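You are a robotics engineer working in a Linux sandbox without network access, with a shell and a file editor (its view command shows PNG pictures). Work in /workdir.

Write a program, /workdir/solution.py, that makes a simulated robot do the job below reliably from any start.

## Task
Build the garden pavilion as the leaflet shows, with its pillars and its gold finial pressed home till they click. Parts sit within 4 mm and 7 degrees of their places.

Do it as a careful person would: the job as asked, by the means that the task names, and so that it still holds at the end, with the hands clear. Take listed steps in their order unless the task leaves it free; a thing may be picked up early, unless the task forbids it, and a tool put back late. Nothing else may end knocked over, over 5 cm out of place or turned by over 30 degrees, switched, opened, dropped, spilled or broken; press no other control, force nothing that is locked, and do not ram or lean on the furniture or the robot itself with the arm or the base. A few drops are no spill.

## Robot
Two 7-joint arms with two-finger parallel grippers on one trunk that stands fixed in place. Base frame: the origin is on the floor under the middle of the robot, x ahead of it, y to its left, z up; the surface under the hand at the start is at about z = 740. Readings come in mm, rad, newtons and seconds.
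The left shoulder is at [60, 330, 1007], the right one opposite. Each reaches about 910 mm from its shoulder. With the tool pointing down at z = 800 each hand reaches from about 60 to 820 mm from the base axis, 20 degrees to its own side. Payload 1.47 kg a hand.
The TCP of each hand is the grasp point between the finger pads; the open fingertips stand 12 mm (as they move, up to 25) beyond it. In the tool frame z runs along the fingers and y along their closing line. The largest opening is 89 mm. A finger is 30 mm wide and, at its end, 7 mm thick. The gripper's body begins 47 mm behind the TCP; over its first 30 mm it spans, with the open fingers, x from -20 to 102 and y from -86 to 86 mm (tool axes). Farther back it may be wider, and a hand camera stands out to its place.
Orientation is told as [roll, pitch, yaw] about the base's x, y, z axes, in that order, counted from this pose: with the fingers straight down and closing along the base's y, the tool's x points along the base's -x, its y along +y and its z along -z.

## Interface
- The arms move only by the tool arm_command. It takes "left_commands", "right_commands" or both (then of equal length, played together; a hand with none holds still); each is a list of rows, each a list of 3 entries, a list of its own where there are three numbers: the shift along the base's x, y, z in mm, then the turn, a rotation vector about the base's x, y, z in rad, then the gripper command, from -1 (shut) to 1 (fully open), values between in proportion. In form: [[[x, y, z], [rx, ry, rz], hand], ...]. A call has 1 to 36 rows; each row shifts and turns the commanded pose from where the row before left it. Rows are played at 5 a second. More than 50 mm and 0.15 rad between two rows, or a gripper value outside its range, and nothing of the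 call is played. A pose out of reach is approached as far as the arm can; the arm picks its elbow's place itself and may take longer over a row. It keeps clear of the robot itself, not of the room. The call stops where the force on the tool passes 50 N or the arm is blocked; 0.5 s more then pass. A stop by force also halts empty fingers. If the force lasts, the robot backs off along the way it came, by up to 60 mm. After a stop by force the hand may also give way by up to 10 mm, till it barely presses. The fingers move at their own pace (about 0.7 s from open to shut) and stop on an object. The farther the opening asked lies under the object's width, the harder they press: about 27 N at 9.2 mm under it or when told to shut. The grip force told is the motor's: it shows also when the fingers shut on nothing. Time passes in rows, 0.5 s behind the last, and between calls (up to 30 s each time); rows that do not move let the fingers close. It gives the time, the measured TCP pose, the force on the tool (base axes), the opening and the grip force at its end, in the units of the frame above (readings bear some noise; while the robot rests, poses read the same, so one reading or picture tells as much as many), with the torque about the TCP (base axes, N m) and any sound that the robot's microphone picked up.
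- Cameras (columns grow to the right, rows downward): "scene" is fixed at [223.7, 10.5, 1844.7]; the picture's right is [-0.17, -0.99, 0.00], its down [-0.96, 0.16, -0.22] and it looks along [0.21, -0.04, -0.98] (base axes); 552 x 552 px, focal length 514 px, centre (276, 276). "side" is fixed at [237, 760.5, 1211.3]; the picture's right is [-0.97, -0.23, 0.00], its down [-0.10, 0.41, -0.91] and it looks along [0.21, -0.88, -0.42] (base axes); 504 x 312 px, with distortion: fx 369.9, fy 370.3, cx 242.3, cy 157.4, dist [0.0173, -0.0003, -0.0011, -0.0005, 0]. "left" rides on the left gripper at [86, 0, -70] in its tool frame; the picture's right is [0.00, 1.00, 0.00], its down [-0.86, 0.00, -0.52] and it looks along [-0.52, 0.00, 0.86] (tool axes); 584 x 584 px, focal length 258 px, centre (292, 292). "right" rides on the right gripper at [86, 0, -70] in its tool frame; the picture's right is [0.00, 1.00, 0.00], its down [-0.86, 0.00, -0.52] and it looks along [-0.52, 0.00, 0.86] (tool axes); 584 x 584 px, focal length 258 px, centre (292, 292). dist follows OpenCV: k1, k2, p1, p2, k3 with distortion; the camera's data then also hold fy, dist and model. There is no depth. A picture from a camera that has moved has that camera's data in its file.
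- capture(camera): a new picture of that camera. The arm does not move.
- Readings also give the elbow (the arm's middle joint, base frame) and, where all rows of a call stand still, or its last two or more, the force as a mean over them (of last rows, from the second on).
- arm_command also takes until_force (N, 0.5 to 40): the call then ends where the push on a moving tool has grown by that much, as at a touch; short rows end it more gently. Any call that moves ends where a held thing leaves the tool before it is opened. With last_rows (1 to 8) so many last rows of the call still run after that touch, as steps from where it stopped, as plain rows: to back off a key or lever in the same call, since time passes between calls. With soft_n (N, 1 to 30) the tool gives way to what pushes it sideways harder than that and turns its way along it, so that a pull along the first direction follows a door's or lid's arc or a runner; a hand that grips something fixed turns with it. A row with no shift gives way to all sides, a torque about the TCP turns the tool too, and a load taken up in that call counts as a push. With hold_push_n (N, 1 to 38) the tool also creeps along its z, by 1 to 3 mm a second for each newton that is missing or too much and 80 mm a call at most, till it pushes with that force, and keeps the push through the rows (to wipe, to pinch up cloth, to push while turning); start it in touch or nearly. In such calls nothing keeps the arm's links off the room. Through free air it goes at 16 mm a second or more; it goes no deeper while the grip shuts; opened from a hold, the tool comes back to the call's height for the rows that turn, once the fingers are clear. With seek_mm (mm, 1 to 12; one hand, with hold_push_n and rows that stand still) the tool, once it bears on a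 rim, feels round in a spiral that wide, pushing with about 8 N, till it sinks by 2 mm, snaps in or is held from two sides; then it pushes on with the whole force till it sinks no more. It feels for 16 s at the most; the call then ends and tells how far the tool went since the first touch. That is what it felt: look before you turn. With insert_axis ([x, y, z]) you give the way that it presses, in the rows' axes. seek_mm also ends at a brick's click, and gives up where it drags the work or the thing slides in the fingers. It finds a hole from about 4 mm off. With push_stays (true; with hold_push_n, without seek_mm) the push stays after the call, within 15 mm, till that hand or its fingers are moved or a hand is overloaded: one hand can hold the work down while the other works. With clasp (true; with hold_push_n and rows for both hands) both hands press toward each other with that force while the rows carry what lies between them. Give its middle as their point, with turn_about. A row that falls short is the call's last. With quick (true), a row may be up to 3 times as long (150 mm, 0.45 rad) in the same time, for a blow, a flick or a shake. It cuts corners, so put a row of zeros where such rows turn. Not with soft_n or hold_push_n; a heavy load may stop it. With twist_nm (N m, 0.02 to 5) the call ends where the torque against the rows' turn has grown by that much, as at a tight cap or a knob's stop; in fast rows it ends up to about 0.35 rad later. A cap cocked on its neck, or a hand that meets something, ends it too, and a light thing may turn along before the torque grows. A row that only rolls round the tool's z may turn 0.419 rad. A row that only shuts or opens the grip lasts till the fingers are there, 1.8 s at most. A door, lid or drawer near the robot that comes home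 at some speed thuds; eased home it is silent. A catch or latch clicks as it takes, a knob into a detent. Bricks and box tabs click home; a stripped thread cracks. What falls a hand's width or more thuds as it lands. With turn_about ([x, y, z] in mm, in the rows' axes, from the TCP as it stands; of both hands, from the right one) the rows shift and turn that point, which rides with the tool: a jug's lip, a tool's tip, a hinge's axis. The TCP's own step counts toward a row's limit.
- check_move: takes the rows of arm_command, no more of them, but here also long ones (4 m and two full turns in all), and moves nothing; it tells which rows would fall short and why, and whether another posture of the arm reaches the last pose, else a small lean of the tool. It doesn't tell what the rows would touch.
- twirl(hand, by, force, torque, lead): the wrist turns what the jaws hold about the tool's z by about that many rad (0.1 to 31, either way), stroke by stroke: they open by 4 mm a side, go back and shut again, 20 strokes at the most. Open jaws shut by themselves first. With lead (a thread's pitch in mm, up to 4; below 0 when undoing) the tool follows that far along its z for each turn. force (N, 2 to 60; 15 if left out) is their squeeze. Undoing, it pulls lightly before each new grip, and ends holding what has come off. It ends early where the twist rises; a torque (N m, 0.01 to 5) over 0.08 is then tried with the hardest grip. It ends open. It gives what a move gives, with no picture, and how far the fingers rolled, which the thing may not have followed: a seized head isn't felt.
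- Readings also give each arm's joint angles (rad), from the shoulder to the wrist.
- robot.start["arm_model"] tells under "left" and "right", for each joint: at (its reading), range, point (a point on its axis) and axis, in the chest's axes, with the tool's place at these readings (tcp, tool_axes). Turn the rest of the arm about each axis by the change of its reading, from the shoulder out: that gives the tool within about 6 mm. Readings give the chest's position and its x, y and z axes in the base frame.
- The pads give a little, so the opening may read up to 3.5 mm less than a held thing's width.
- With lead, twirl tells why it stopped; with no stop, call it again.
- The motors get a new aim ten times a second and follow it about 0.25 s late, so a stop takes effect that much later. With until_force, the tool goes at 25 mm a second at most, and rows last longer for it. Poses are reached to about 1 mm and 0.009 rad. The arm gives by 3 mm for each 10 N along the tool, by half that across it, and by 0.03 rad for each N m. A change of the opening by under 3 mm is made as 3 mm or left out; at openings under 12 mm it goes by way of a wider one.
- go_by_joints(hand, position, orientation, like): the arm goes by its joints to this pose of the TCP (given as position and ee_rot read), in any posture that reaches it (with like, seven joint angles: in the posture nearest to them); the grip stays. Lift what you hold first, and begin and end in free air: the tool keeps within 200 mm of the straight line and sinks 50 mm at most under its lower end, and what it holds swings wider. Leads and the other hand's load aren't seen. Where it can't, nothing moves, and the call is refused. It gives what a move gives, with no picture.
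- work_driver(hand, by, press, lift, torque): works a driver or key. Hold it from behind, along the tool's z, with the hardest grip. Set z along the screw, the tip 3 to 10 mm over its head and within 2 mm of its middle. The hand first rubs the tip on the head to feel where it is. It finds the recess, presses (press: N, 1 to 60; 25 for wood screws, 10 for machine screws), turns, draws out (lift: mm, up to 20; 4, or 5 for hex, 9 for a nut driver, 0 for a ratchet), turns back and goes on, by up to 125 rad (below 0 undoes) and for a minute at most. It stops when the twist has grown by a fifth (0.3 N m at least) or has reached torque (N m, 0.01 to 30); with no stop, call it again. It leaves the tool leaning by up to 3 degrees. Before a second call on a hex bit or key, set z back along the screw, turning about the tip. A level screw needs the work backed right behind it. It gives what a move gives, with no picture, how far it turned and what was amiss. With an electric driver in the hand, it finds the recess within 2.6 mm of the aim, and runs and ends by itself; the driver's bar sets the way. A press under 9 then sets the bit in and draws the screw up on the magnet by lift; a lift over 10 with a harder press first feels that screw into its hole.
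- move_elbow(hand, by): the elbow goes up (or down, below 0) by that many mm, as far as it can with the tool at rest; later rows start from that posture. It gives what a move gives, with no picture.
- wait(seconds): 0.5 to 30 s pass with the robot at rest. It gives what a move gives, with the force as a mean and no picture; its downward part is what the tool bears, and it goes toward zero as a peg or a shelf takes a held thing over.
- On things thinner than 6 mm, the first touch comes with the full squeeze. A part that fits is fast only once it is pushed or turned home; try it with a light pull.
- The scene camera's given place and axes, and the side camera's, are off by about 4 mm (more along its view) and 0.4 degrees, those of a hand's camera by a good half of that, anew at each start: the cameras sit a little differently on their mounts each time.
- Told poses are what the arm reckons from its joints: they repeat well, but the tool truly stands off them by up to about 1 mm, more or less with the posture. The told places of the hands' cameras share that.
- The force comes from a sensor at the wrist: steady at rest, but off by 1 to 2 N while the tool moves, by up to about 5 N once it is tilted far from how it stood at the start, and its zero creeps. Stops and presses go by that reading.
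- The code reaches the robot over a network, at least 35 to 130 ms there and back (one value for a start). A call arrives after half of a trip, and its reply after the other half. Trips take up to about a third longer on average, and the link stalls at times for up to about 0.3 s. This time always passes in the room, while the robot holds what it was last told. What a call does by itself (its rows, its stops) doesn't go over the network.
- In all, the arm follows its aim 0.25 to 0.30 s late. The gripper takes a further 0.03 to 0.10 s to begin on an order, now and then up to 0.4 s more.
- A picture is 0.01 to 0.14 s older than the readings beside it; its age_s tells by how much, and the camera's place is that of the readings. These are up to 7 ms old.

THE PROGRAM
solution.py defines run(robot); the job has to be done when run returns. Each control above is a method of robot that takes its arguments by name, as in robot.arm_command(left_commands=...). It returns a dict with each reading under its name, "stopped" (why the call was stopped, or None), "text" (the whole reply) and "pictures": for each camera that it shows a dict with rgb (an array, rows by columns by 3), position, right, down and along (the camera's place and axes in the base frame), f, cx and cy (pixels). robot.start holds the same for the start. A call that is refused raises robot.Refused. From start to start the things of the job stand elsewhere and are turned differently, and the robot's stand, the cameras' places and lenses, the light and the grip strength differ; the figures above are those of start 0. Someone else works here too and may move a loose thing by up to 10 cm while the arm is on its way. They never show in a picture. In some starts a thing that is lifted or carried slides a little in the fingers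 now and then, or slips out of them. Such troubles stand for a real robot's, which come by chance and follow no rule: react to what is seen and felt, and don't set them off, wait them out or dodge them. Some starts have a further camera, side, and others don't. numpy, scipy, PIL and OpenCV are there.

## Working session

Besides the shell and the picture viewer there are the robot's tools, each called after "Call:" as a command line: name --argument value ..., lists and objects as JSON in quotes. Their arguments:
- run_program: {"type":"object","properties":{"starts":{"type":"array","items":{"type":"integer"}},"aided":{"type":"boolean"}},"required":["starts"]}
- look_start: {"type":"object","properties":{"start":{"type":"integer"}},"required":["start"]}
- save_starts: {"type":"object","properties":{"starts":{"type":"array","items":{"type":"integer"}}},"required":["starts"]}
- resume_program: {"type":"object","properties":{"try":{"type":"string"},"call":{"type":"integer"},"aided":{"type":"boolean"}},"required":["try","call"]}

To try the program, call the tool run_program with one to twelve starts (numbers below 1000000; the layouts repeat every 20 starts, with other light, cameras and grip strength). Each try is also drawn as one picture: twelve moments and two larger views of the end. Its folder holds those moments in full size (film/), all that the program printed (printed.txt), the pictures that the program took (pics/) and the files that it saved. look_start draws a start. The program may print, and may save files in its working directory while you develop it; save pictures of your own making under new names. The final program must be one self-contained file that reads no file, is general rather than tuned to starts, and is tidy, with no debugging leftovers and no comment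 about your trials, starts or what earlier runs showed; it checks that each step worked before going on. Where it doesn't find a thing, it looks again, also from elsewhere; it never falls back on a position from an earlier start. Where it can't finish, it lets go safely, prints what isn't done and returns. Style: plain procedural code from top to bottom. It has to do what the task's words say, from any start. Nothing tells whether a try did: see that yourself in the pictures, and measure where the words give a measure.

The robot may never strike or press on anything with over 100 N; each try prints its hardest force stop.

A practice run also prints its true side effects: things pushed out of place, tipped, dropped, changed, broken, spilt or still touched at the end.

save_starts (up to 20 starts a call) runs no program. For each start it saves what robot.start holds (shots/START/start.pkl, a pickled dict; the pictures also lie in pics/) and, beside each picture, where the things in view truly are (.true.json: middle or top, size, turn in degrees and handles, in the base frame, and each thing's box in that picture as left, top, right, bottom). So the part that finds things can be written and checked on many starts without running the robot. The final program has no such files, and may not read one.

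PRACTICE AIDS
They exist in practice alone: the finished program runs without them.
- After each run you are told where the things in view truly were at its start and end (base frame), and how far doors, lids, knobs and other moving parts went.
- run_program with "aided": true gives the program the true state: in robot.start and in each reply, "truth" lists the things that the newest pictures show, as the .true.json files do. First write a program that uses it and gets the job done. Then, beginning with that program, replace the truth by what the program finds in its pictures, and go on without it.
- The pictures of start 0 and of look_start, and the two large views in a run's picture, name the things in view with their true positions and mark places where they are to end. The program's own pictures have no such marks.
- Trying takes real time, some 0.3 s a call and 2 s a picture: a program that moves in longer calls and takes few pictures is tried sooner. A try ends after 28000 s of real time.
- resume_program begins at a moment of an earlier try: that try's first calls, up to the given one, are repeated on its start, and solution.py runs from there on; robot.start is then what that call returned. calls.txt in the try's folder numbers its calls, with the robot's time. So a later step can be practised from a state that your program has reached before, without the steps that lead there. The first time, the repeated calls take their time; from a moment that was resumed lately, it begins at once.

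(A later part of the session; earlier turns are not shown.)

Call:
run_program --starts '[91,92,93,94,95,96,97,98,99,100,101,102]'

```text
start 91: the program ran to its end; ended at 1959 s after 1142 calls; force stops 0; side effects: none; picture: runs/037_start91/film.png
truly, at the start (base frame, mm): stone terrace middle [474.0, -36.0, 755.0], turned 178.0 degrees; tiny round table middle [376.0, 156.0, 760.0], turned -91.0 degrees; gold capital middle [380.0, 366.0, 752.0], turned -91.0 degrees; gold capital middle [379.0, 314.0, 752.0], turned -91.0 degrees; gold capital middle [378.0, 262.0, 752.0], turned -91.0 degrees; gold capital middle [377.0, 210.0, 752.0], turned -91.0 degrees; lattice railing middle [498.0, 373.0, 763.0], turned -1.0 degrees; lattice railing middle [498.0, 335.0, 763.0], turned -1.0 degrees; lattice railing middle [497.0, 297.0, 763.0], turned -1.0 degrees; blue beam middle [496.0, 259.0, 751.0], turned -1.0 degrees; blue beam middle [495.0, 183.0, 751.0], turned -1.0 degrees; green beam middle [495.0, 221.0, 751.0], turned -1.0 degrees; green beam middle [494.0, 145.0, 751.0], turned -1.0 degrees; large roof middle [566.0, -357.0, 778.0], turned -86.0 degrees; window storey middle [407.0, -414.0, 761.0], turned -71.0 degrees; small roof middle [416.0, -247.0, 776.0], turned -86.0 degrees
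truly, at the end (base frame, mm): stone terrace middle [474.0, -36.0, 755.0], turned 178.0 degrees; tiny round table middle [474.0, -48.0, 778.0], turned -102.0 degrees; gold capital middle [422.0, -97.0, 855.0], turned -174.0 degrees; gold capital middle [523.0, -100.0, 855.0], turned -124.0 degrees; gold capital middle [525.0, 1.0, 855.0], turned -97.0 degrees; gold capital middle [425.0, 3.0, 855.0], turned -99.0 degrees; lattice railing middle [473.0, -98.0, 781.0], turned -2.0 degrees; lattice railing middle [524.0, -50.0, 781.0], turned -91.0 degrees; lattice railing middle [424.0, -47.0, 781.0], turned -91.0 degrees; blue beam middle [524.0, -50.0, 866.0], turned -92.0 degrees; blue beam middle [424.0, -47.0, 866.0], turned -92.0 degrees; green beam middle [473.0, -98.0, 877.0], turned -1.0 degrees; green beam middle [475.0, 2.0, 877.0], turned -1.0 degrees; large roof middle [474.0, -49.0, 896.0], turned -1.0 degrees; window storey middle [474.0, -48.0, 928.0], turned -91.0 degrees; small roof middle [474.0, -48.0, 964.0], turned -91.0 degrees
Setback: the large roof slipped out of the fingers
Setback: the fingers met something on their way to the finial
Setback: the fingers met something on their way to the finial
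Setback: the finial slipped in the fingers
Setback: the fingers met something on their way to the finial
Setback: the fingers did not get hold of the finial
Setback: the finial is no longer where it was
Setback: the fingers met something on their way to the finial
The pavilion is built.

start 92: the program ran to its end; ended at 1125 s after 703 calls; force stops 0; side effects: none; picture: runs/037_start92/film.png
truly, at the start (base frame, mm): stone terrace middle [345.0, -91.0, 755.0], turned -93.0 degrees; tiny round table middle [297.0, 50.0, 760.0], turned -90.0 degrees; gold capital middle [311.0, 356.0, 746.0], turned 104.0 degrees; gold capital middle [297.0, 208.0, 752.0], turned -90.0 degrees; gold capital middle [297.0, 156.0, 752.0], turned -90.0 degrees; gold capital middle [297.0, 104.0, 752.0], turned -90.0 degrees; lattice railing middle [415.0, 269.0, 763.0], turned 0.0 degrees; lattice railing middle [415.0, 231.0, 763.0], turned 0.0 degrees; lattice railing middle [415.0, 193.0, 763.0], turned 0.0 degrees; blue beam middle [415.0, 155.0, 751.0], turned 0.0 degrees; blue beam middle [415.0, 79.0, 751.0], turned 0.0 degrees; green beam middle [415.0, 117.0, 751.0], turned 0.0 degrees; green beam middle [415.0, 41.0, 751.0], turned 0.0 degrees; large roof middle [460.0, -439.0, 778.0], turned -86.0 degrees; window storey middle [319.0, -464.0, 761.0], turned 167.0 degrees; small roof middle [310.0, -330.0, 776.0], turned -86.0 degrees
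truly, at the end (base frame, mm): stone terrace middle [345.0, -91.0, 755.0], turned -93.0 degrees; tiny round table middle [357.0, -92.0, 778.0], turned -54.0 degrees; gold capital middle [310.0, -39.0, 855.0], turned 40.0 degrees; gold capital middle [410.0, -44.0, 855.0], turned -100.0 degrees; gold capital middle [305.0, -139.0, 855.0], turned -125.0 degrees; gold capital middle [404.0, -145.0, 855.0], turned -109.0 degrees; lattice railing middle [354.0, -141.0, 781.0], turned -3.0 degrees; lattice railing middle [360.0, -42.0, 781.0], turned -3.0 degrees; lattice railing middle [407.0, -94.0, 781.0], turned -93.0 degrees; blue beam middle [354.0, -142.0, 866.0], turned -3.0 degrees; blue beam middle [361.0, -42.0, 866.0], turned -4.0 degrees; green beam middle [408.0, -94.0, 877.0], turned -94.0 degrees; green beam middle [308.0, -88.0, 877.0], turned -93.0 degrees; large roof middle [358.0, -92.0, 896.0], turned -94.0 degrees; window storey middle [359.0, -92.0, 928.0], turned 176.0 degrees; small roof middle [359.0, -92.0, 964.0], turned -94.0 degrees
Setback: the table is no longer where it was
The pavilion is built.

start 93: the program ran to its end; ended at 1216 s after 820 calls; force stops 0; side effects: none; picture: runs/037_start93/film.png
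truly, at the start (base frame, mm): stone terrace middle [403.0, -162.0, 755.0], turned -71.0 degrees; tiny round table middle [294.0, 0.0, 760.0], turned -91.0 degrees; gold capital middle [394.0, 307.0, 746.0], turned 132.0 degrees; gold capital middle [295.0, 158.0, 752.0], turned -91.0 degrees; gold capital middle [294.0, 106.0, 752.0], turned -91.0 degrees; gold capital middle [294.0, 54.0, 752.0], turned -91.0 degrees; lattice railing middle [414.0, 218.0, 763.0], turned -1.0 degrees; lattice railing middle [413.0, 180.0, 763.0], turned -1.0 degrees; lattice railing middle [413.0, 142.0, 763.0], turned -1.0 degrees; blue beam middle [412.0, 104.0, 751.0], turned -1.0 degrees; blue beam middle [412.0, 28.0, 751.0], turned -1.0 degrees; green beam middle [412.0, 66.0, 751.0], turned -1.0 degrees; green beam middle [411.0, -10.0, 751.0], turned -1.0 degrees; large roof middle [471.0, -501.0, 778.0], turned -84.0 degrees; window storey middle [322.0, -539.0, 761.0], turned -84.0 degrees; small roof middle [317.0, -397.0, 776.0], turned -84.0 degrees
truly, at the end (base frame, mm): stone terrace middle [403.0, -162.0, 755.0], turned -71.0 degrees; tiny round table middle [414.0, -158.0, 778.0], turned -93.0 degrees; gold capital middle [383.0, -222.0, 855.0], turned 60.0 degrees; gold capital middle [445.0, -94.0, 855.0], turned -137.0 degrees; gold capital middle [478.0, -189.0, 855.0], turned -140.0 degrees; gold capital middle [351.0, -127.0, 855.0], turned -139.0 degrees; lattice railing middle [462.0, -142.0, 781.0], turned -71.0 degrees; lattice railing middle [398.0, -111.0, 781.0], turned 19.0 degrees; lattice railing middle [431.0, -205.0, 781.0], turned 19.0 degrees; blue beam middle [398.0, -110.0, 866.0], turned 19.0 degrees; blue beam middle [430.0, -205.0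, 866.0], turned 19.0 degrees; green beam middle [367.0, -175.0, 877.0], turned 109.0 degrees; green beam middle [462.0, -142.0, 877.0], turned 109.0 degrees; large roof middle [415.0, -158.0, 896.0], turned -71.0 degrees; window storey middle [416.0, -158.0, 928.0], turned 19.0 degrees; small roof middle [415.0, -158.0, 964.0], turned -71.0 degrees
Setback: the small roof is no longer where it was
The pavilion is built.

start 94: the program ran to its end; ended at 1147 s after 742 calls; force stops 0; side effects: none; picture: runs/037_start94/film.png
truly, at the start (base frame, mm): stone terrace middle [526.0, 37.0, 755.0], turned -80.0 degrees; tiny round table middle [341.0, 208.0, 760.0], turned -92.0 degrees; gold capital middle [384.0, 416.0, 752.0], turned -116.0 degrees; gold capital middle [348.0, 365.0, 752.0], turned -92.0 degrees; gold capital middle [346.0, 313.0, 752.0], turned -92.0 degrees; gold capital middle [344.0, 261.0, 752.0], turned -92.0 degrees; lattice railing middle [468.0, 422.0, 763.0], turned -2.0 degrees; lattice railing middle [467.0, 384.0, 763.0], turned -2.0 degrees; lattice railing middle [465.0, 346.0, 763.0], turned -2.0 degrees; blue beam middle [464.0, 308.0, 751.0], turned -2.0 degrees; blue beam middle [461.0, 232.0, 751.0], turned -2.0 degrees; green beam middle [462.0, 270.0, 751.0], turned -2.0 degrees; green beam middle [459.0, 194.0, 751.0], turned -2.0 degrees; large roof middle [510.0, -297.0, 778.0], turned -91.0 degrees; window storey middle [370.0, -291.0, 761.0], turned 7.0 degrees; small roof middle [370.0, -174.0, 776.0], turned -91.0 degrees
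truly, at the end (base frame, mm): stone terrace middle [526.0, 37.0, 755.0], turned -80.0 degrees; tiny round table middle [538.0, 39.0, 778.0], turned -96.0 degrees; gold capital middle [596.0, -1.0, 855.0], turned -151.0 degrees; gold capital middle [578.0, 97.0, 855.0], turned -112.0 degrees; gold capital middle [480.0, 79.0, 855.0], turned -110.0 degrees; gold capital middle [498.0, -19.0, 855.0], turned -126.0 degrees; lattice railing middle [529.0, 88.0, 781.0], turned 10.0 degrees; lattice railing middle [547.0, -10.0, 781.0], turned 10.0 degrees; lattice railing middle [587.0, 48.0, 781.0], turned -79.0 degrees; blue beam middle [547.0, -10.0, 866.0], turned 11.0 degrees; blue beam middle [529.0, 89.0, 866.0], turned 10.0 degrees; green beam middle [488.0, 30.0, 877.0], turned -80.0 degrees; green beam middle [587.0, 48.0, 877.0], turned -80.0 degrees; large roof middle [538.0, 40.0, 896.0], turned -80.0 degrees; window storey middle [538.0, 40.0, 928.0], turned 10.0 degrees; small roof middle [538.0, 40.0, 964.0], turned -80.0 degrees
Setback: the green beam is no longer where it was
The pavilion is built.

start 95: the program ran to its end; ended at 1139 s after 771 calls; force stops 0; side effects: none; picture: runs/037_start95/film.png
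truly, at the start (base frame, mm): stone terrace middle [563.0, -78.0, 755.0], turned -70.0 degrees; tiny round table middle [397.0, 100.0, 760.0], turned -90.0 degrees; gold capital middle [545.0, 387.0, 746.0], turned -118.0 degrees; gold capital middle [397.0, 258.0, 752.0], turned -90.0 degrees; gold capital middle [397.0, 206.0, 752.0], turned -90.0 degrees; gold capital middle [397.0, 154.0, 752.0], turned -90.0 degrees; lattice railing middle [515.0, 319.0, 763.0], turned 0.0 degrees; lattice railing middle [515.0, 281.0, 763.0], turned 0.0 degrees; lattice railing middle [515.0, 243.0, 763.0], turned 0.0 degrees; blue beam middle [515.0, 205.0, 751.0], turned 0.0 degrees; blue beam middle [515.0, 129.0, 751.0], turned 0.0 degrees; green beam middle [515.0, 167.0, 751.0], turned 0.0 degrees; green beam middle [515.0, 91.0, 751.0], turned 0.0 degrees; large roof middle [575.0, -416.0, 778.0], turned -94.0 degrees; window storey middle [393.0, -454.0, 761.0], turned -103.0 degrees; small roof middle [441.0, -286.0, 776.0], turned -94.0 degrees
truly, at the end (base frame, mm): stone terrace middle [563.0, -78.0, 755.0], turned -70.0 degrees; tiny round table middle [575.0, -74.0, 778.0], turned -96.0 degrees; gold capital middle [639.0, -104.0, 855.0], turned -153.0 degrees; gold capital middle [605.0, -10.0, 855.0], turned -135.0 degrees; gold capital middle [510.0, -44.0, 855.0], turned -122.0 degrees; gold capital middle [545.0, -138.0, 855.0], turned -137.0 degrees; lattice railing middle [592.0, -121.0, 781.0], turned 20.0 degrees; lattice railing middle [622.0, -57.0, 781.0], turned -70.0 degrees; lattice railing middle [557.0, -27.0, 781.0], turned 20.0 degrees; blue beam middle [558.0, -27.0, 866.0], turned 20.0 degrees; blue beam middle [592.0, -122.0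, 866.0], turned 20.0 degrees; green beam middle [528.0, -92.0, 877.0], turned -70.0 degrees; green beam middle [622.0, -57.0, 877.0], turned 110.0 degrees; large roof middle [576.0, -75.0, 896.0], turned -70.0 degrees; window storey middle [576.0, -75.0, 928.0], turned -70.0 degrees; small roof middle [576.0, -76.0, 964.0], turned -70.0 degrees
The pavilion is built.

start 96: the program ran to its end; ended at 1175 s after 756 calls; force stops 0; side effects: none; picture: runs/037_start96/film.png
truly, at the start (base frame, mm): stone terrace middle [469.0, -117.0, 755.0], turned -78.0 degrees; tiny round table middle [335.0, 49.0, 760.0], turned -89.0 degrees; gold capital middle [369.0, 376.0, 746.0], turned -16.0 degrees; gold capital middle [333.0, 207.0, 752.0], turned -89.0 degrees; gold capital middle [333.0, 155.0, 752.0], turned -89.0 degrees; gold capital middle [334.0, 103.0, 752.0], turned -89.0 degrees; lattice railing middle [450.0, 269.0, 763.0], turned 1.0 degrees; lattice railing middle [450.0, 231.0, 763.0], turned 1.0 degrees; lattice railing middle [451.0, 193.0, 763.0], turned 1.0 degrees; blue beam middle [451.0, 155.0, 751.0], turned 1.0 degrees; blue beam middle [452.0, 79.0, 751.0], turned 1.0 degrees; green beam middle [452.0, 117.0, 751.0], turned 1.0 degrees; green beam middle [453.0, 41.0, 751.0], turned 1.0 degrees; large roof middle [561.0, -451.0, 778.0], turned -5.0 degrees; window storey middle [372.0, -479.0, 761.0], turned -90.0 degrees; small roof middle [383.0, -337.0, 776.0], turned -90.0 degrees
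truly, at the end (base frame, mm): stone terrace middle [469.0, -117.0, 755.0], turned -78.0 degrees; tiny round table middle [481.0, -115.0, 778.0], turned -88.0 degrees; gold capital middle [442.0, -174.0, 855.0], turned -70.0 degrees; gold capital middle [519.0, -55.0, 855.0], turned -145.0 degrees; gold capital middle [540.0, -153.0, 855.0], turned -145.0 degrees; gold capital middle [422.0, -76.0, 855.0], turned -146.0 degrees; lattice railing middle [529.0, -104.0, 781.0], turned -78.0 degrees; lattice railing middle [470.0, -66.0, 781.0], turned 12.0 degrees; lattice railing middle [492.0, -163.0, 781.0], turned 12.0 degrees; blue beam middle [470.0, -65.0, 866.0], turned 12.0 degrees; blue beam middle [491.0, -163.0, 866.0], turned 12.0 degrees; green beam middle [432.0, -124.0, 877.0], turned 102.0 degrees; green beam middle [530.0, -104.0, 877.0], turned 102.0 degrees; large roof middle [482.0, -114.0, 896.0], turned 12.0 degrees; window storey middle [482.0, -114.0, 928.0], turned -78.0 degrees; small roof middle [482.0, -114.0, 964.0], turned -78.0 degrees
The pavilion is built.

start 97: the program ran to its end; ended at 1156 s after 754 calls; force stops 0; side effects: none; picture: runs/037_start97/film.png
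truly, at the start (base frame, mm): stone terrace middle [437.0, -26.0, 755.0], turned 166.0 degrees; tiny round table middle [347.0, 150.0, 760.0], turned -90.0 degrees; gold capital middle [495.0, 485.0, 746.0], turned -80.0 degrees; gold capital middle [347.0, 308.0, 752.0], turned -90.0 degrees; gold capital middle [347.0, 256.0, 752.0], turned -90.0 degrees; gold capital middle [347.0, 204.0, 752.0], turned -90.0 degrees; lattice railing middle [465.0, 369.0, 763.0], turned 0.0 degrees; lattice railing middle [465.0, 331.0, 763.0], turned 0.0 degrees; lattice railing middle [465.0, 293.0, 763.0], turned 0.0 degrees; blue beam middle [465.0, 255.0, 751.0], turned 0.0 degrees; blue beam middle [465.0, 179.0, 751.0], turned 0.0 degrees; green beam middle [465.0, 217.0, 751.0], turned 0.0 degrees; green beam middle [465.0, 141.0, 751.0], turned 0.0 degrees; large roof middle [523.0, -348.0, 778.0], turned -90.0 degrees; window storey middle [368.0, -395.0, 761.0], turned 22.0 degrees; small roof middle [381.0, -228.0, 776.0], turned -90.0 degrees
truly, at the end (base frame, mm): stone terrace middle [437.0, -27.0, 755.0], turned 166.0 degrees; tiny round table middle [434.0, -38.0, 778.0], turned -101.0 degrees; gold capital middle [398.0, 22.0, 855.0], turned -139.0 degrees; gold capital middle [470.0, -99.0, 855.0], turned -134.0 degrees; gold capital middle [373.0, -75.0, 855.0], turned -112.0 degrees; gold capital middle [495.0, -2.0, 855.0], turned -83.0 degrees; lattice railing middle [422.0, -87.0, 781.0], turned -14.0 degrees; lattice railing middle [483.0, -51.0, 781.0], turned -104.0 degrees; lattice railing middle [386.0, -26.0, 781.0], turned -105.0 degrees; blue beam middle [386.0, -26.0, 866.0], turned -104.0 degrees; blue beam middle [483.0, -51.0, 866.0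], turned -104.0 degrees; green beam middle [421.0, -87.0, 877.0], turned -14.0 degrees; green beam middle [447.0, 10.0, 877.0], turned -14.0 degrees; large roof middle [435.0, -38.0, 896.0], turned -14.0 degrees; window storey middle [435.0, -38.0, 928.0], turned 76.0 degrees; small roof middle [435.0, -38.0, 964.0], turned -14.0 degrees
Setback: the blue beam is no longer where it was
The pavilion is built.

start 98: the program ran to its end; ended at 1172 s after 753 calls; force stops 0; side effects: none; picture: runs/037_start98/film.png
truly, at the start (base frame, mm): stone terrace middle [508.0, -170.0, 755.0], turned -102.0 degrees; tiny round table middle [380.0, -1.0, 760.0], turned -90.0 degrees; gold capital middle [381.0, 228.0, 752.0], turned 119.0 degrees; gold capital middle [380.0, 157.0, 752.0], turned -90.0 degrees; gold capital middle [380.0, 105.0, 752.0], turned -90.0 degrees; gold capital middle [380.0, 53.0, 752.0], turned -90.0 degrees; lattice railing middle [499.0, 217.0, 763.0], turned 0.0 degrees; lattice railing middle [498.0, 179.0, 763.0], turned 0.0 degrees; lattice railing middle [498.0, 141.0, 763.0], turned 0.0 degrees; blue beam middle [498.0, 103.0, 751.0], turned 0.0 degrees; blue beam middle [498.0, 27.0, 751.0], turned 0.0 degrees; green beam middle [498.0, 65.0, 751.0], turned 0.0 degrees; green beam middle [498.0, -11.0, 751.0], turned 0.0 degrees; large roof middle [628.0, -506.0, 778.0], turned 86.0 degrees; window storey middle [459.0, -529.0, 761.0], turned -28.0 degrees; small roof middle [449.0, -370.0, 776.0], turned -91.0 degrees
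truly, at the end (base frame, mm): stone terrace middle [508.0, -170.0, 755.0], turned -102.0 degrees; tiny round table middle [520.0, -173.0, 778.0], turned -124.0 degrees; gold capital middle [481.0, -113.0, 855.0], turned 87.0 degrees; gold capital middle [558.0, -232.0, 855.0], turned -137.0 degrees; gold capital middle [578.0, -133.0, 855.0], turned -138.0 degrees; gold capital middle [461.0, -211.0, 855.0], turned -115.0 degrees; lattice railing middle [510.0, -222.0, 781.0], turned -11.0 degrees; lattice railing middle [530.0, -124.0, 781.0], turned -11.0 degrees; lattice railing middle [568.0, -183.0, 781.0], turned 78.0 degrees; blue beam middle [530.0, -123.0, 866.0], turned -12.0 degrees; blue beam middle [510.0, -222.0, 866.0], turned -11.0 degrees; green beam middle [471.0, -162.0, 877.0], turned 79.0 degrees; green beam middle [569.0, -183.0, 877.0], turned 78.0 degrees; large roof middle [521.0, -173.0, 896.0], turned 79.0 degrees; window storey middle [520.0, -172.0, 928.0], turned -11.0 degrees; small roof middle [520.0, -172.0, 964.0], turned -101.0 degrees
The pavilion is built.

start 99: the program ran to its end; ended at 1218 s after 783 calls; force stops 0; side effects: none; picture: runs/037_start99/film.png
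truly, at the start (base frame, mm): stone terrace middle [371.0, -115.0, 755.0], turned -104.0 degrees; tiny round table middle [297.0, 50.0, 760.0], turned -90.0 degrees; gold capital middle [310.0, 331.0, 746.0], turned -39.0 degrees; gold capital middle [297.0, 208.0, 752.0], turned -90.0 degrees; gold capital middle [297.0, 156.0, 752.0], turned -90.0 degrees; gold capital middle [297.0, 104.0, 752.0], turned -90.0 degrees; lattice railing middle [415.0, 269.0, 763.0], turned 0.0 degrees; lattice railing middle [415.0, 231.0, 763.0], turned 0.0 degrees; lattice railing middle [415.0, 193.0, 763.0], turned 0.0 degrees; blue beam middle [415.0, 155.0, 751.0], turned 0.0 degrees; blue beam middle [415.0, 79.0, 751.0], turned 0.0 degrees; green beam middle [415.0, 117.0, 751.0], turned 0.0 degrees; green beam middle [415.0, 41.0, 751.0], turned 0.0 degrees; large roof middle [479.0, -447.0, 778.0], turned -82.0 degrees; window storey middle [331.0, -491.0, 761.0], turned -82.0 degrees; small roof middle [321.0, -349.0, 776.0], turned -82.0 degrees
truly, at the end (base frame, mm): stone terrace middle [371.0, -115.0, 755.0], turned -103.0 degrees; tiny round table middle [382.0, -118.0, 778.0], turned -94.0 degrees; gold capital middle [346.0, -58.0, 855.0], turned -88.0 degrees; gold capital middle [419.0, -178.0, 855.0], turned -110.0 degrees; gold capital middle [443.0, -81.0, 855.0], turned -90.0 degrees; gold capital middle [322.0, -155.0, 855.0], turned -119.0 degrees; lattice railing middle [431.0, -130.0, 781.0], turned -103.0 degrees; lattice railing middle [371.0, -166.0, 781.0], turned -14.0 degrees; lattice railing middle [394.0, -69.0, 781.0], turned -13.0 degrees; blue beam middle [371.0, -167.0, 866.0], turned -13.0 degrees; blue beam middle [394.0, -69.0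, 866.0], turned -13.0 degrees; green beam middle [432.0, -129.0, 877.0], turned -103.0 degrees; green beam middle [334.0, -106.0, 877.0], turned -104.0 degrees; large roof middle [383.0, -118.0, 896.0], turned -103.0 degrees; window storey middle [383.0, -118.0, 928.0], turned -103.0 degrees; small roof middle [383.0, -118.0, 964.0], turned -13.0 degrees
Setback: the small roof slipped out of the fingers
The pavilion is built.

start 100: the program ran to its end; ended at 1379 s after 811 calls; force stops 0; side effects: none; picture: runs/037_start100/film.png
truly, at the start (base frame, mm): stone terrace middle [526.0, -183.0, 755.0], turned -90.0 degrees; tiny round table middle [386.0, 6.0, 760.0], turned -91.0 degrees; gold capital middle [461.0, 303.0, 746.0], turned -139.0 degrees; gold capital middle [388.0, 164.0, 752.0], turned -91.0 degrees; gold capital middle [388.0, 112.0, 752.0], turned -91.0 degrees; gold capital middle [387.0, 60.0, 752.0], turned -91.0 degrees; lattice railing middle [507.0, 223.0, 763.0], turned -1.0 degrees; lattice railing middle [507.0, 185.0, 763.0], turned -1.0 degrees; lattice railing middle [506.0, 147.0, 763.0], turned -1.0 degrees; blue beam middle [505.0, 109.0, 751.0], turned -1.0 degrees; blue beam middle [504.0, 33.0, 751.0], turned -1.0 degrees; green beam middle [505.0, 71.0, 751.0], turned -1.0 degrees; green beam middle [503.0, -5.0, 751.0], turned -1.0 degrees; large roof middle [563.0, -491.0, 778.0], turned -91.0 degrees; window storey middle [434.0, -485.0, 761.0], turned -157.0 degrees; small roof middle [423.0, -369.0, 776.0], turned -91.0 degrees
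truly, at the end (base frame, mm): stone terrace middle [526.0, -183.0, 755.0], turned -90.0 degrees; tiny round table middle [539.0, -183.0, 778.0], turned -126.0 degrees; gold capital middle [588.0, -233.0, 855.0], turned 157.0 degrees; gold capital middle [489.0, -132.0, 855.0], turned -118.0 degrees; gold capital middle [488.0, -232.0, 855.0], turned -140.0 degrees; gold capital middle [589.0, -133.0, 855.0], turned -143.0 degrees; lattice railing middle [538.0, -233.0, 781.0], turned -1.0 degrees; lattice railing middle [539.0, -133.0, 781.0], turned 0.0 degrees; lattice railing middle [588.0, -183.0, 781.0], turned 90.0 degrees; blue beam middle [539.0, -132.0, 866.0], turned 0.0 degrees; blue beam middle [538.0, -233.0, 866.0], turned -1.0 degrees; green beam middle [489.0, -182.0, 877.0], turned 90.0 degrees; green beam middle [589.0, -183.0, 877.0], turned 90.0 degrees; large roof middle [539.0, -183.0, 896.0], turned -90.0 degrees; window storey middle [539.0, -182.0, 928.0], turned 179.0 degrees; small roof middle [539.0, -182.0, 964.0], turned -91.0 degrees
Setback: the pillar slipped out of the fingers
The pavilion is built.

start 101: the program ran to its end; ended at 1174 s after 805 calls; force stops 0; side effects: none; picture: runs/037_start101/film.png
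truly, at the start (base frame, mm): stone terrace middle [551.0, -57.0, 755.0], turned 79.0 degrees; tiny round table middle [401.0, 99.0, 760.0], turned -90.0 degrees; gold capital middle [484.0, 390.0, 746.0], turned -136.0 degrees; gold capital middle [402.0, 257.0, 752.0], turned -90.0 degrees; gold capital middle [402.0, 205.0, 752.0], turned -90.0 degrees; gold capital middle [402.0, 153.0, 752.0], turned -90.0 degrees; lattice railing middle [520.0, 318.0, 763.0], turned 0.0 degrees; lattice railing middle [520.0, 280.0, 763.0], turned 0.0 degrees; lattice railing middle [520.0, 242.0, 763.0], turned 0.0 degrees; blue beam middle [520.0, 204.0, 751.0], turned 0.0 degrees; blue beam middle [520.0, 128.0, 751.0], turned 0.0 degrees; green beam middle [520.0, 166.0, 751.0], turned 0.0 degrees; green beam middle [519.0, 90.0, 751.0], turned 0.0 degrees; large roof middle [578.0, -398.0, 778.0], turned -92.0 degrees; window storey middle [424.0, -414.0, 761.0], turned -92.0 degrees; small roof middle [440.0, -273.0, 776.0], turned -92.0 degrees
truly, at the end (base frame, mm): stone terrace middle [551.0, -57.0, 755.0], turned 79.0 degrees; tiny round table middle [539.0, -55.0, 778.0], turned -91.0 degrees; gold capital middle [480.0, -94.0, 855.0], turned -178.0 degrees; gold capital middle [598.0, -15.0, 855.0], turned -96.0 degrees; gold capital middle [499.0, 5.0, 855.0], turned -109.0 degrees; gold capital middle [578.0, -113.0, 855.0], turned -127.0 degrees; lattice railing middle [529.0, -104.0, 781.0], turned -11.0 degrees; lattice railing middle [490.0, -45.0, 781.0], turned -101.0 degrees; lattice railing middle [549.0, -6.0, 781.0], turned -11.0 degrees; blue beam middle [530.0, -104.0, 866.0], turned -11.0 degrees; blue beam middle [549.0, -6.0, 866.0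], turned -11.0 degrees; green beam middle [490.0, -45.0, 877.0], turned 79.0 degrees; green beam middle [588.0, -64.0, 877.0], turned 79.0 degrees; large roof middle [539.0, -55.0, 896.0], turned -101.0 degrees; window storey middle [539.0, -55.0, 928.0], turned -101.0 degrees; small roof middle [539.0, -54.0, 964.0], turned -100.0 degrees
The pavilion is built.

start 102: the program ran to its end; ended at 1147 s after 733 calls; force stops 0; side effects: none; picture: runs/037_start102/film.png
truly, at the start (base frame, mm): stone terrace middle [613.0, -79.0, 755.0], turned 84.0 degrees; tiny round table middle [497.0, 100.0, 760.0], turned -90.0 degrees; gold capital middle [602.0, 396.0, 746.0], turned -58.0 degrees; gold capital middle [497.0, 258.0, 752.0], turned -90.0 degrees; gold capital middle [497.0, 206.0, 752.0], turned -90.0 degrees; gold capital middle [497.0, 154.0, 752.0], turned -90.0 degrees; lattice railing middle [615.0, 319.0, 763.0], turned 0.0 degrees; lattice railing middle [615.0, 281.0, 763.0], turned 0.0 degrees; lattice railing middle [615.0, 243.0, 763.0], turned 0.0 degrees; blue beam middle [615.0, 205.0, 751.0], turned 0.0 degrees; blue beam middle [615.0, 129.0, 751.0], turned 0.0 degrees; green beam middle [615.0, 167.0, 751.0], turned 0.0 degrees; green beam middle [615.0, 91.0, 751.0], turned 0.0 degrees; large roof middle [666.0, -397.0, 778.0], turned -90.0 degrees; window storey middle [500.0, -456.0, 761.0], turned -15.0 degrees; small roof middle [525.0, -276.0, 776.0], turned -90.0 degrees
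truly, at the end (base frame, mm): stone terrace middle [613.0, -79.0, 755.0], turned 84.0 degrees; tiny round table middle [601.0, -77.0, 778.0], turned -109.0 degrees; gold capital middle [556.0, -23.0, 855.0], turned -104.0 degrees; gold capital middle [546.0, -122.0, 855.0], turned -102.0 degrees; gold capital middle [646.0, -132.0, 855.0], turned -142.0 degrees; gold capital middle [656.0, -33.0, 855.0], turned -109.0 degrees; lattice railing middle [596.0, -127.0, 781.0], turned -6.0 degrees; lattice railing middle [605.0, -27.0, 781.0], turned -6.0 degrees; lattice railing middle [551.0, -72.0, 781.0], turned -96.0 degrees; blue beam middle [596.0, -127.0, 866.0], turned -6.0 degrees; blue beam middle [606.0, -28.0, 866.0], turned -6.0 degrees; green beam middle [551.0, -73.0, 877.0], turned -96.0 degrees; green beam middle [651.0, -83.0, 877.0], turned 84.0 degrees; large roof middle [602.0, -78.0, 896.0], turned -96.0 degrees; window storey middle [602.0, -78.0, 928.0], turned -5.0 degrees; small roof middle [601.0, -78.0, 964.0], turned -95.0 degrees
The pavilion is built.
```

```bash
cd /workdir && md5sum solution.py good_final_035.py && ls runs | tail -15 && python3 - <<'E'
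import sys,glob,os,re
import numpy as np, cv2
ims=[]
for s in range(91,103):
    fs=sorted(glob.glob(f'runs/037_start{s}/pics/*.png'),key=lambda f:int(re.match(r'\d+',os.path.basename(f)).group()))
    f=fs[-2]
    print(s,f,len(fs))
    im=cv2.imread(f)[150:450,142:442].copy()
    im=cv2.resize(im,(400,400))
    cv2.putText(im,str(s),(5,25),cv2.FONT_HERSHEY_SIMPLEX,0.8,(0,0,255),2)
    ims.append(im)
g=np.vstack([np.hstack(ims[i*4:i*4+4]) for i in range(3)])
os.makedirs('pics',exist_ok=True)
cv2.imwrite('pics/a.png',g)
E
```

```text
1acf5bc800f4b9bcc1b52499ad735486  solution.py
1acf5bc800f4b9bcc1b52499ad735486  good_final_035.py
035_start89
035_start90
036_start81
037_start100
037_start101
037_start102
037_start91
037_start92
037_start93
037_start94
037_start95
037_start96
037_start97
037_start98
037_start99
91 runs/037_start91/pics/1202_right.png 350
92 runs/037_start92/pics/752_right.png 207
93 runs/037_start93/pics/873_right.png 237
94 runs/037_start94/pics/793_right.png 219
95 runs/037_start95/pics/821_right.png 220
96 runs/037_start96/pics/809_right.png 213
97 runs/037_start97/pics/805_right.png 224
98 runs/037_start98/pics/805_right.png 215
99 runs/037_start99/pics/836_right.png 232
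100 runs/037_start100/pics/867_right.png 230
101 runs/037_start101/pics/854_right.png 236
102 runs/037_start102/pics/783_right.png 194
```

View /workdir/pics/a.png

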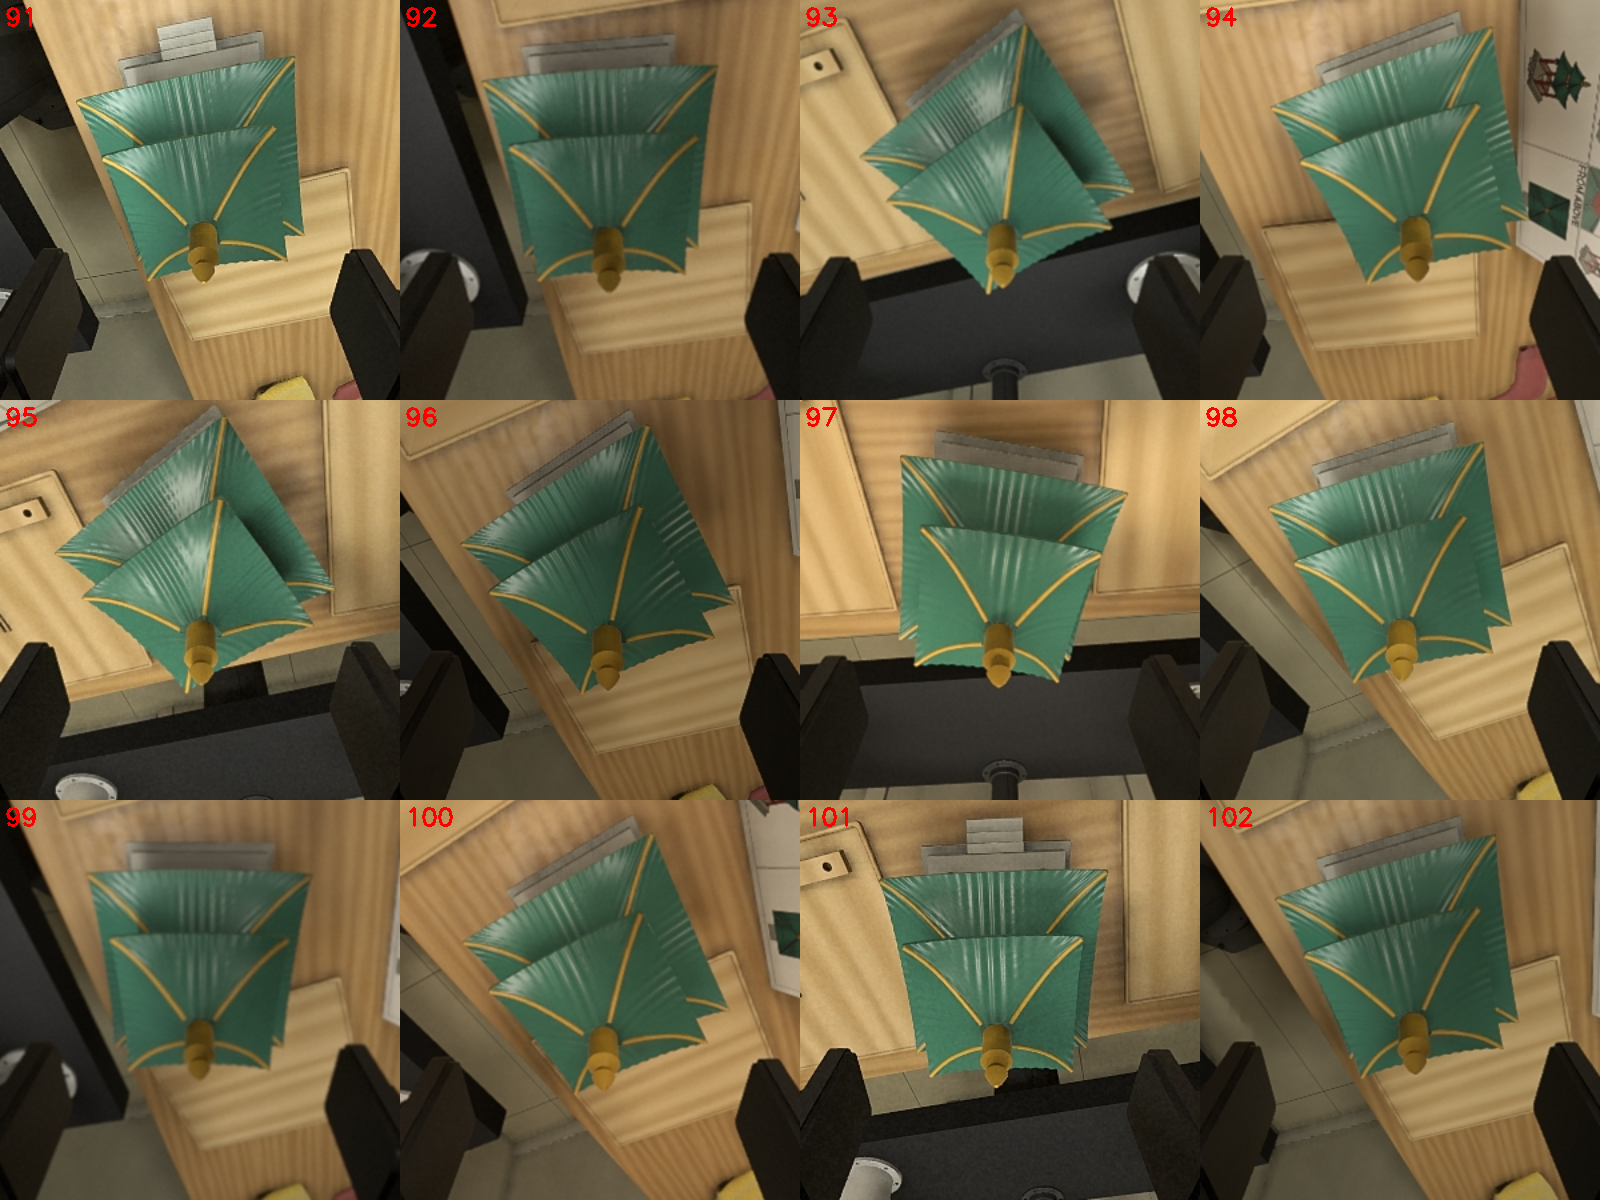

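View /workdir/runs/037_start91/film.png

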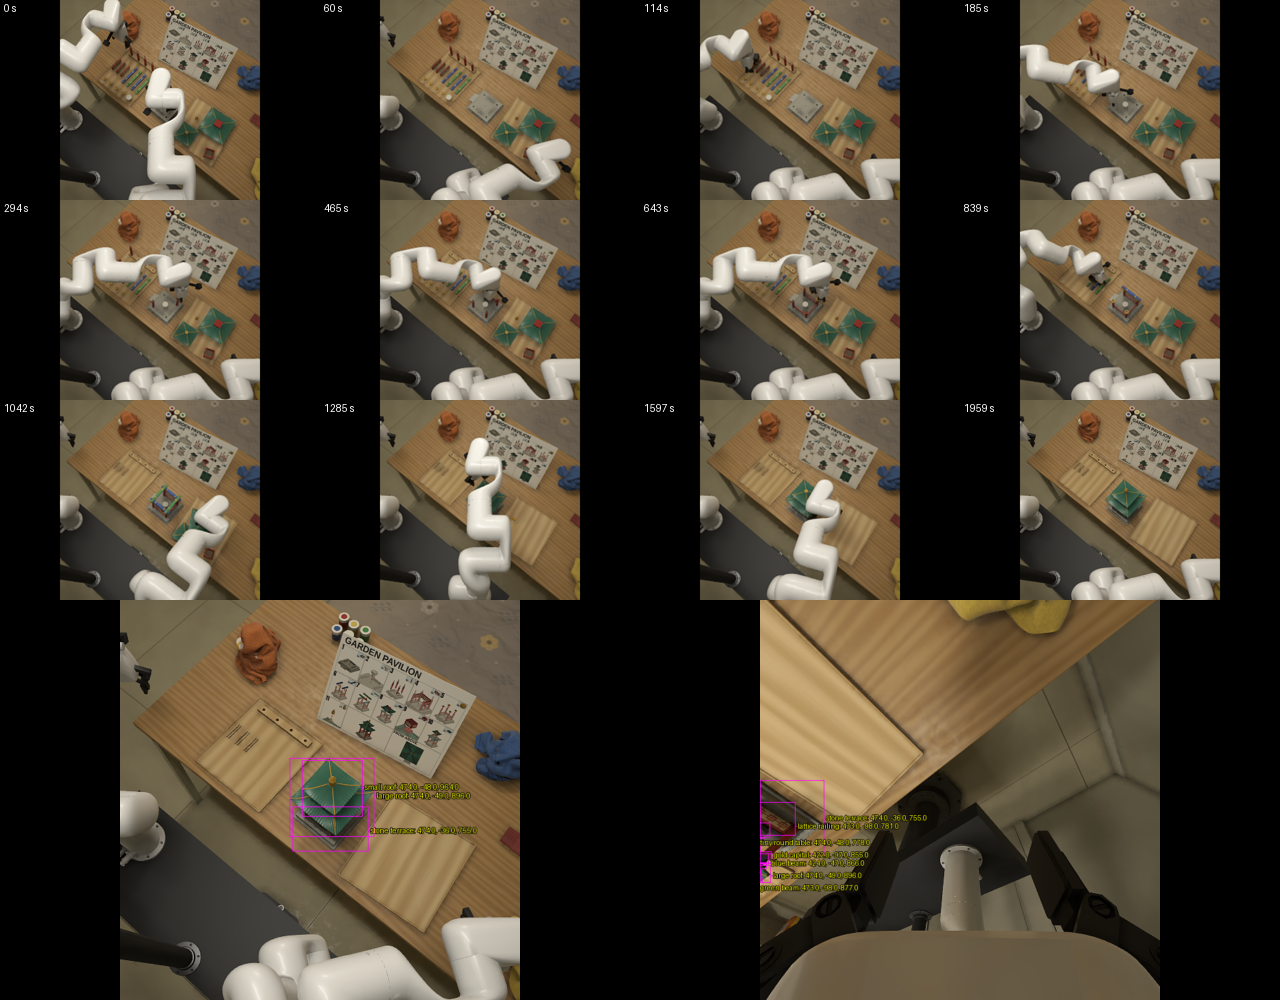

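```bash
cd /workdir && md5sum solution.py good_final_035.py && python3 -c "import ast;ast.parse(open('solution.py').read());print('parses')" && grep -nE "open\(|imread|imwrite|pickle|truth|np\.load" solution.py; for d in runs/035_start* runs/037_start*; do echo "== $d"; sort $d/printed.txt | uniq -c | cut -c1-150 | head -12; done
```

```text
1acf5bc800f4b9bcc1b52499ad735486  solution.py
1acf5bc800f4b9bcc1b52499ad735486  good_final_035.py
parses
== runs/035_start79
      1 Setback: the capital does not go into its place
      1 Setback: the table is no longer where it was
      1 The pavilion is built.
== runs/035_start80
      1 The pavilion is built.
== runs/035_start81
      1 Setback: the railing does not go into its place
      1 The pavilion is built.
== runs/035_start82
      1 The pavilion is built.
== runs/035_start83
      1 Setback: the capital is no longer where it was
      1 The pavilion is built.
== runs/035_start84
      1 The pavilion is built.
== runs/035_start85
      1 The pavilion is built.
== runs/035_start86
      1 Setback: the railing slipped out of the fingers
      1 Setback: the table is no longer where it was
      1 The pavilion is built.
== runs/035_start87
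      1 Setback: the window storey is no longer where it was
      1 The pavilion is built.
== runs/035_start88
      1 Setback: the railing does not sit in its place
      1 The pavilion is built.
== runs/035_start89
      1 Setback: the small roof is no longer where it was
      1 The pavilion is built.
== runs/035_start90
      1 Setback: the capital is no longer where it was
      1 The pavilion is built.
== runs/037_start100
      1 Setback: the pillar slipped out of the fingers
      1 The pavilion is built.
== runs/037_start101
      1 The pavilion is built.
== runs/037_start102
      1 The pavilion is built.
== runs/037_start91
      1 Setback: the fingers did not get hold of the finial
      4 Setback: the fingers met something on their way to the finial
      1 Setback: the finial is no longer where it was
      1 Setback: the finial slipped in the fingers
      1 Setback: the large roof slipped out of the fingers
      1 The pavilion is built.
== runs/037_start92
      1 Setback: the table is no longer where it was
      1 The pavilion is built.
== runs/037_start93
      1 Setback: the small roof is no longer where it was
      1 The pavilion is built.
== runs/037_start94
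      1 Setback: the green beam is no longer where it was
      1 The pavilion is built.
== runs/037_start95
      1 The pavilion is built.
== runs/037_start96
      1 The pavilion is built.
== runs/037_start97
      1 Setback: the blue beam is no longer where it was
      1 The pavilion is built.
== runs/037_start98
      1 The pavilion is built.
== runs/037_start99
      1 Setback: the small roof slipped out of the fingers
      1 The pavilion is built.
```

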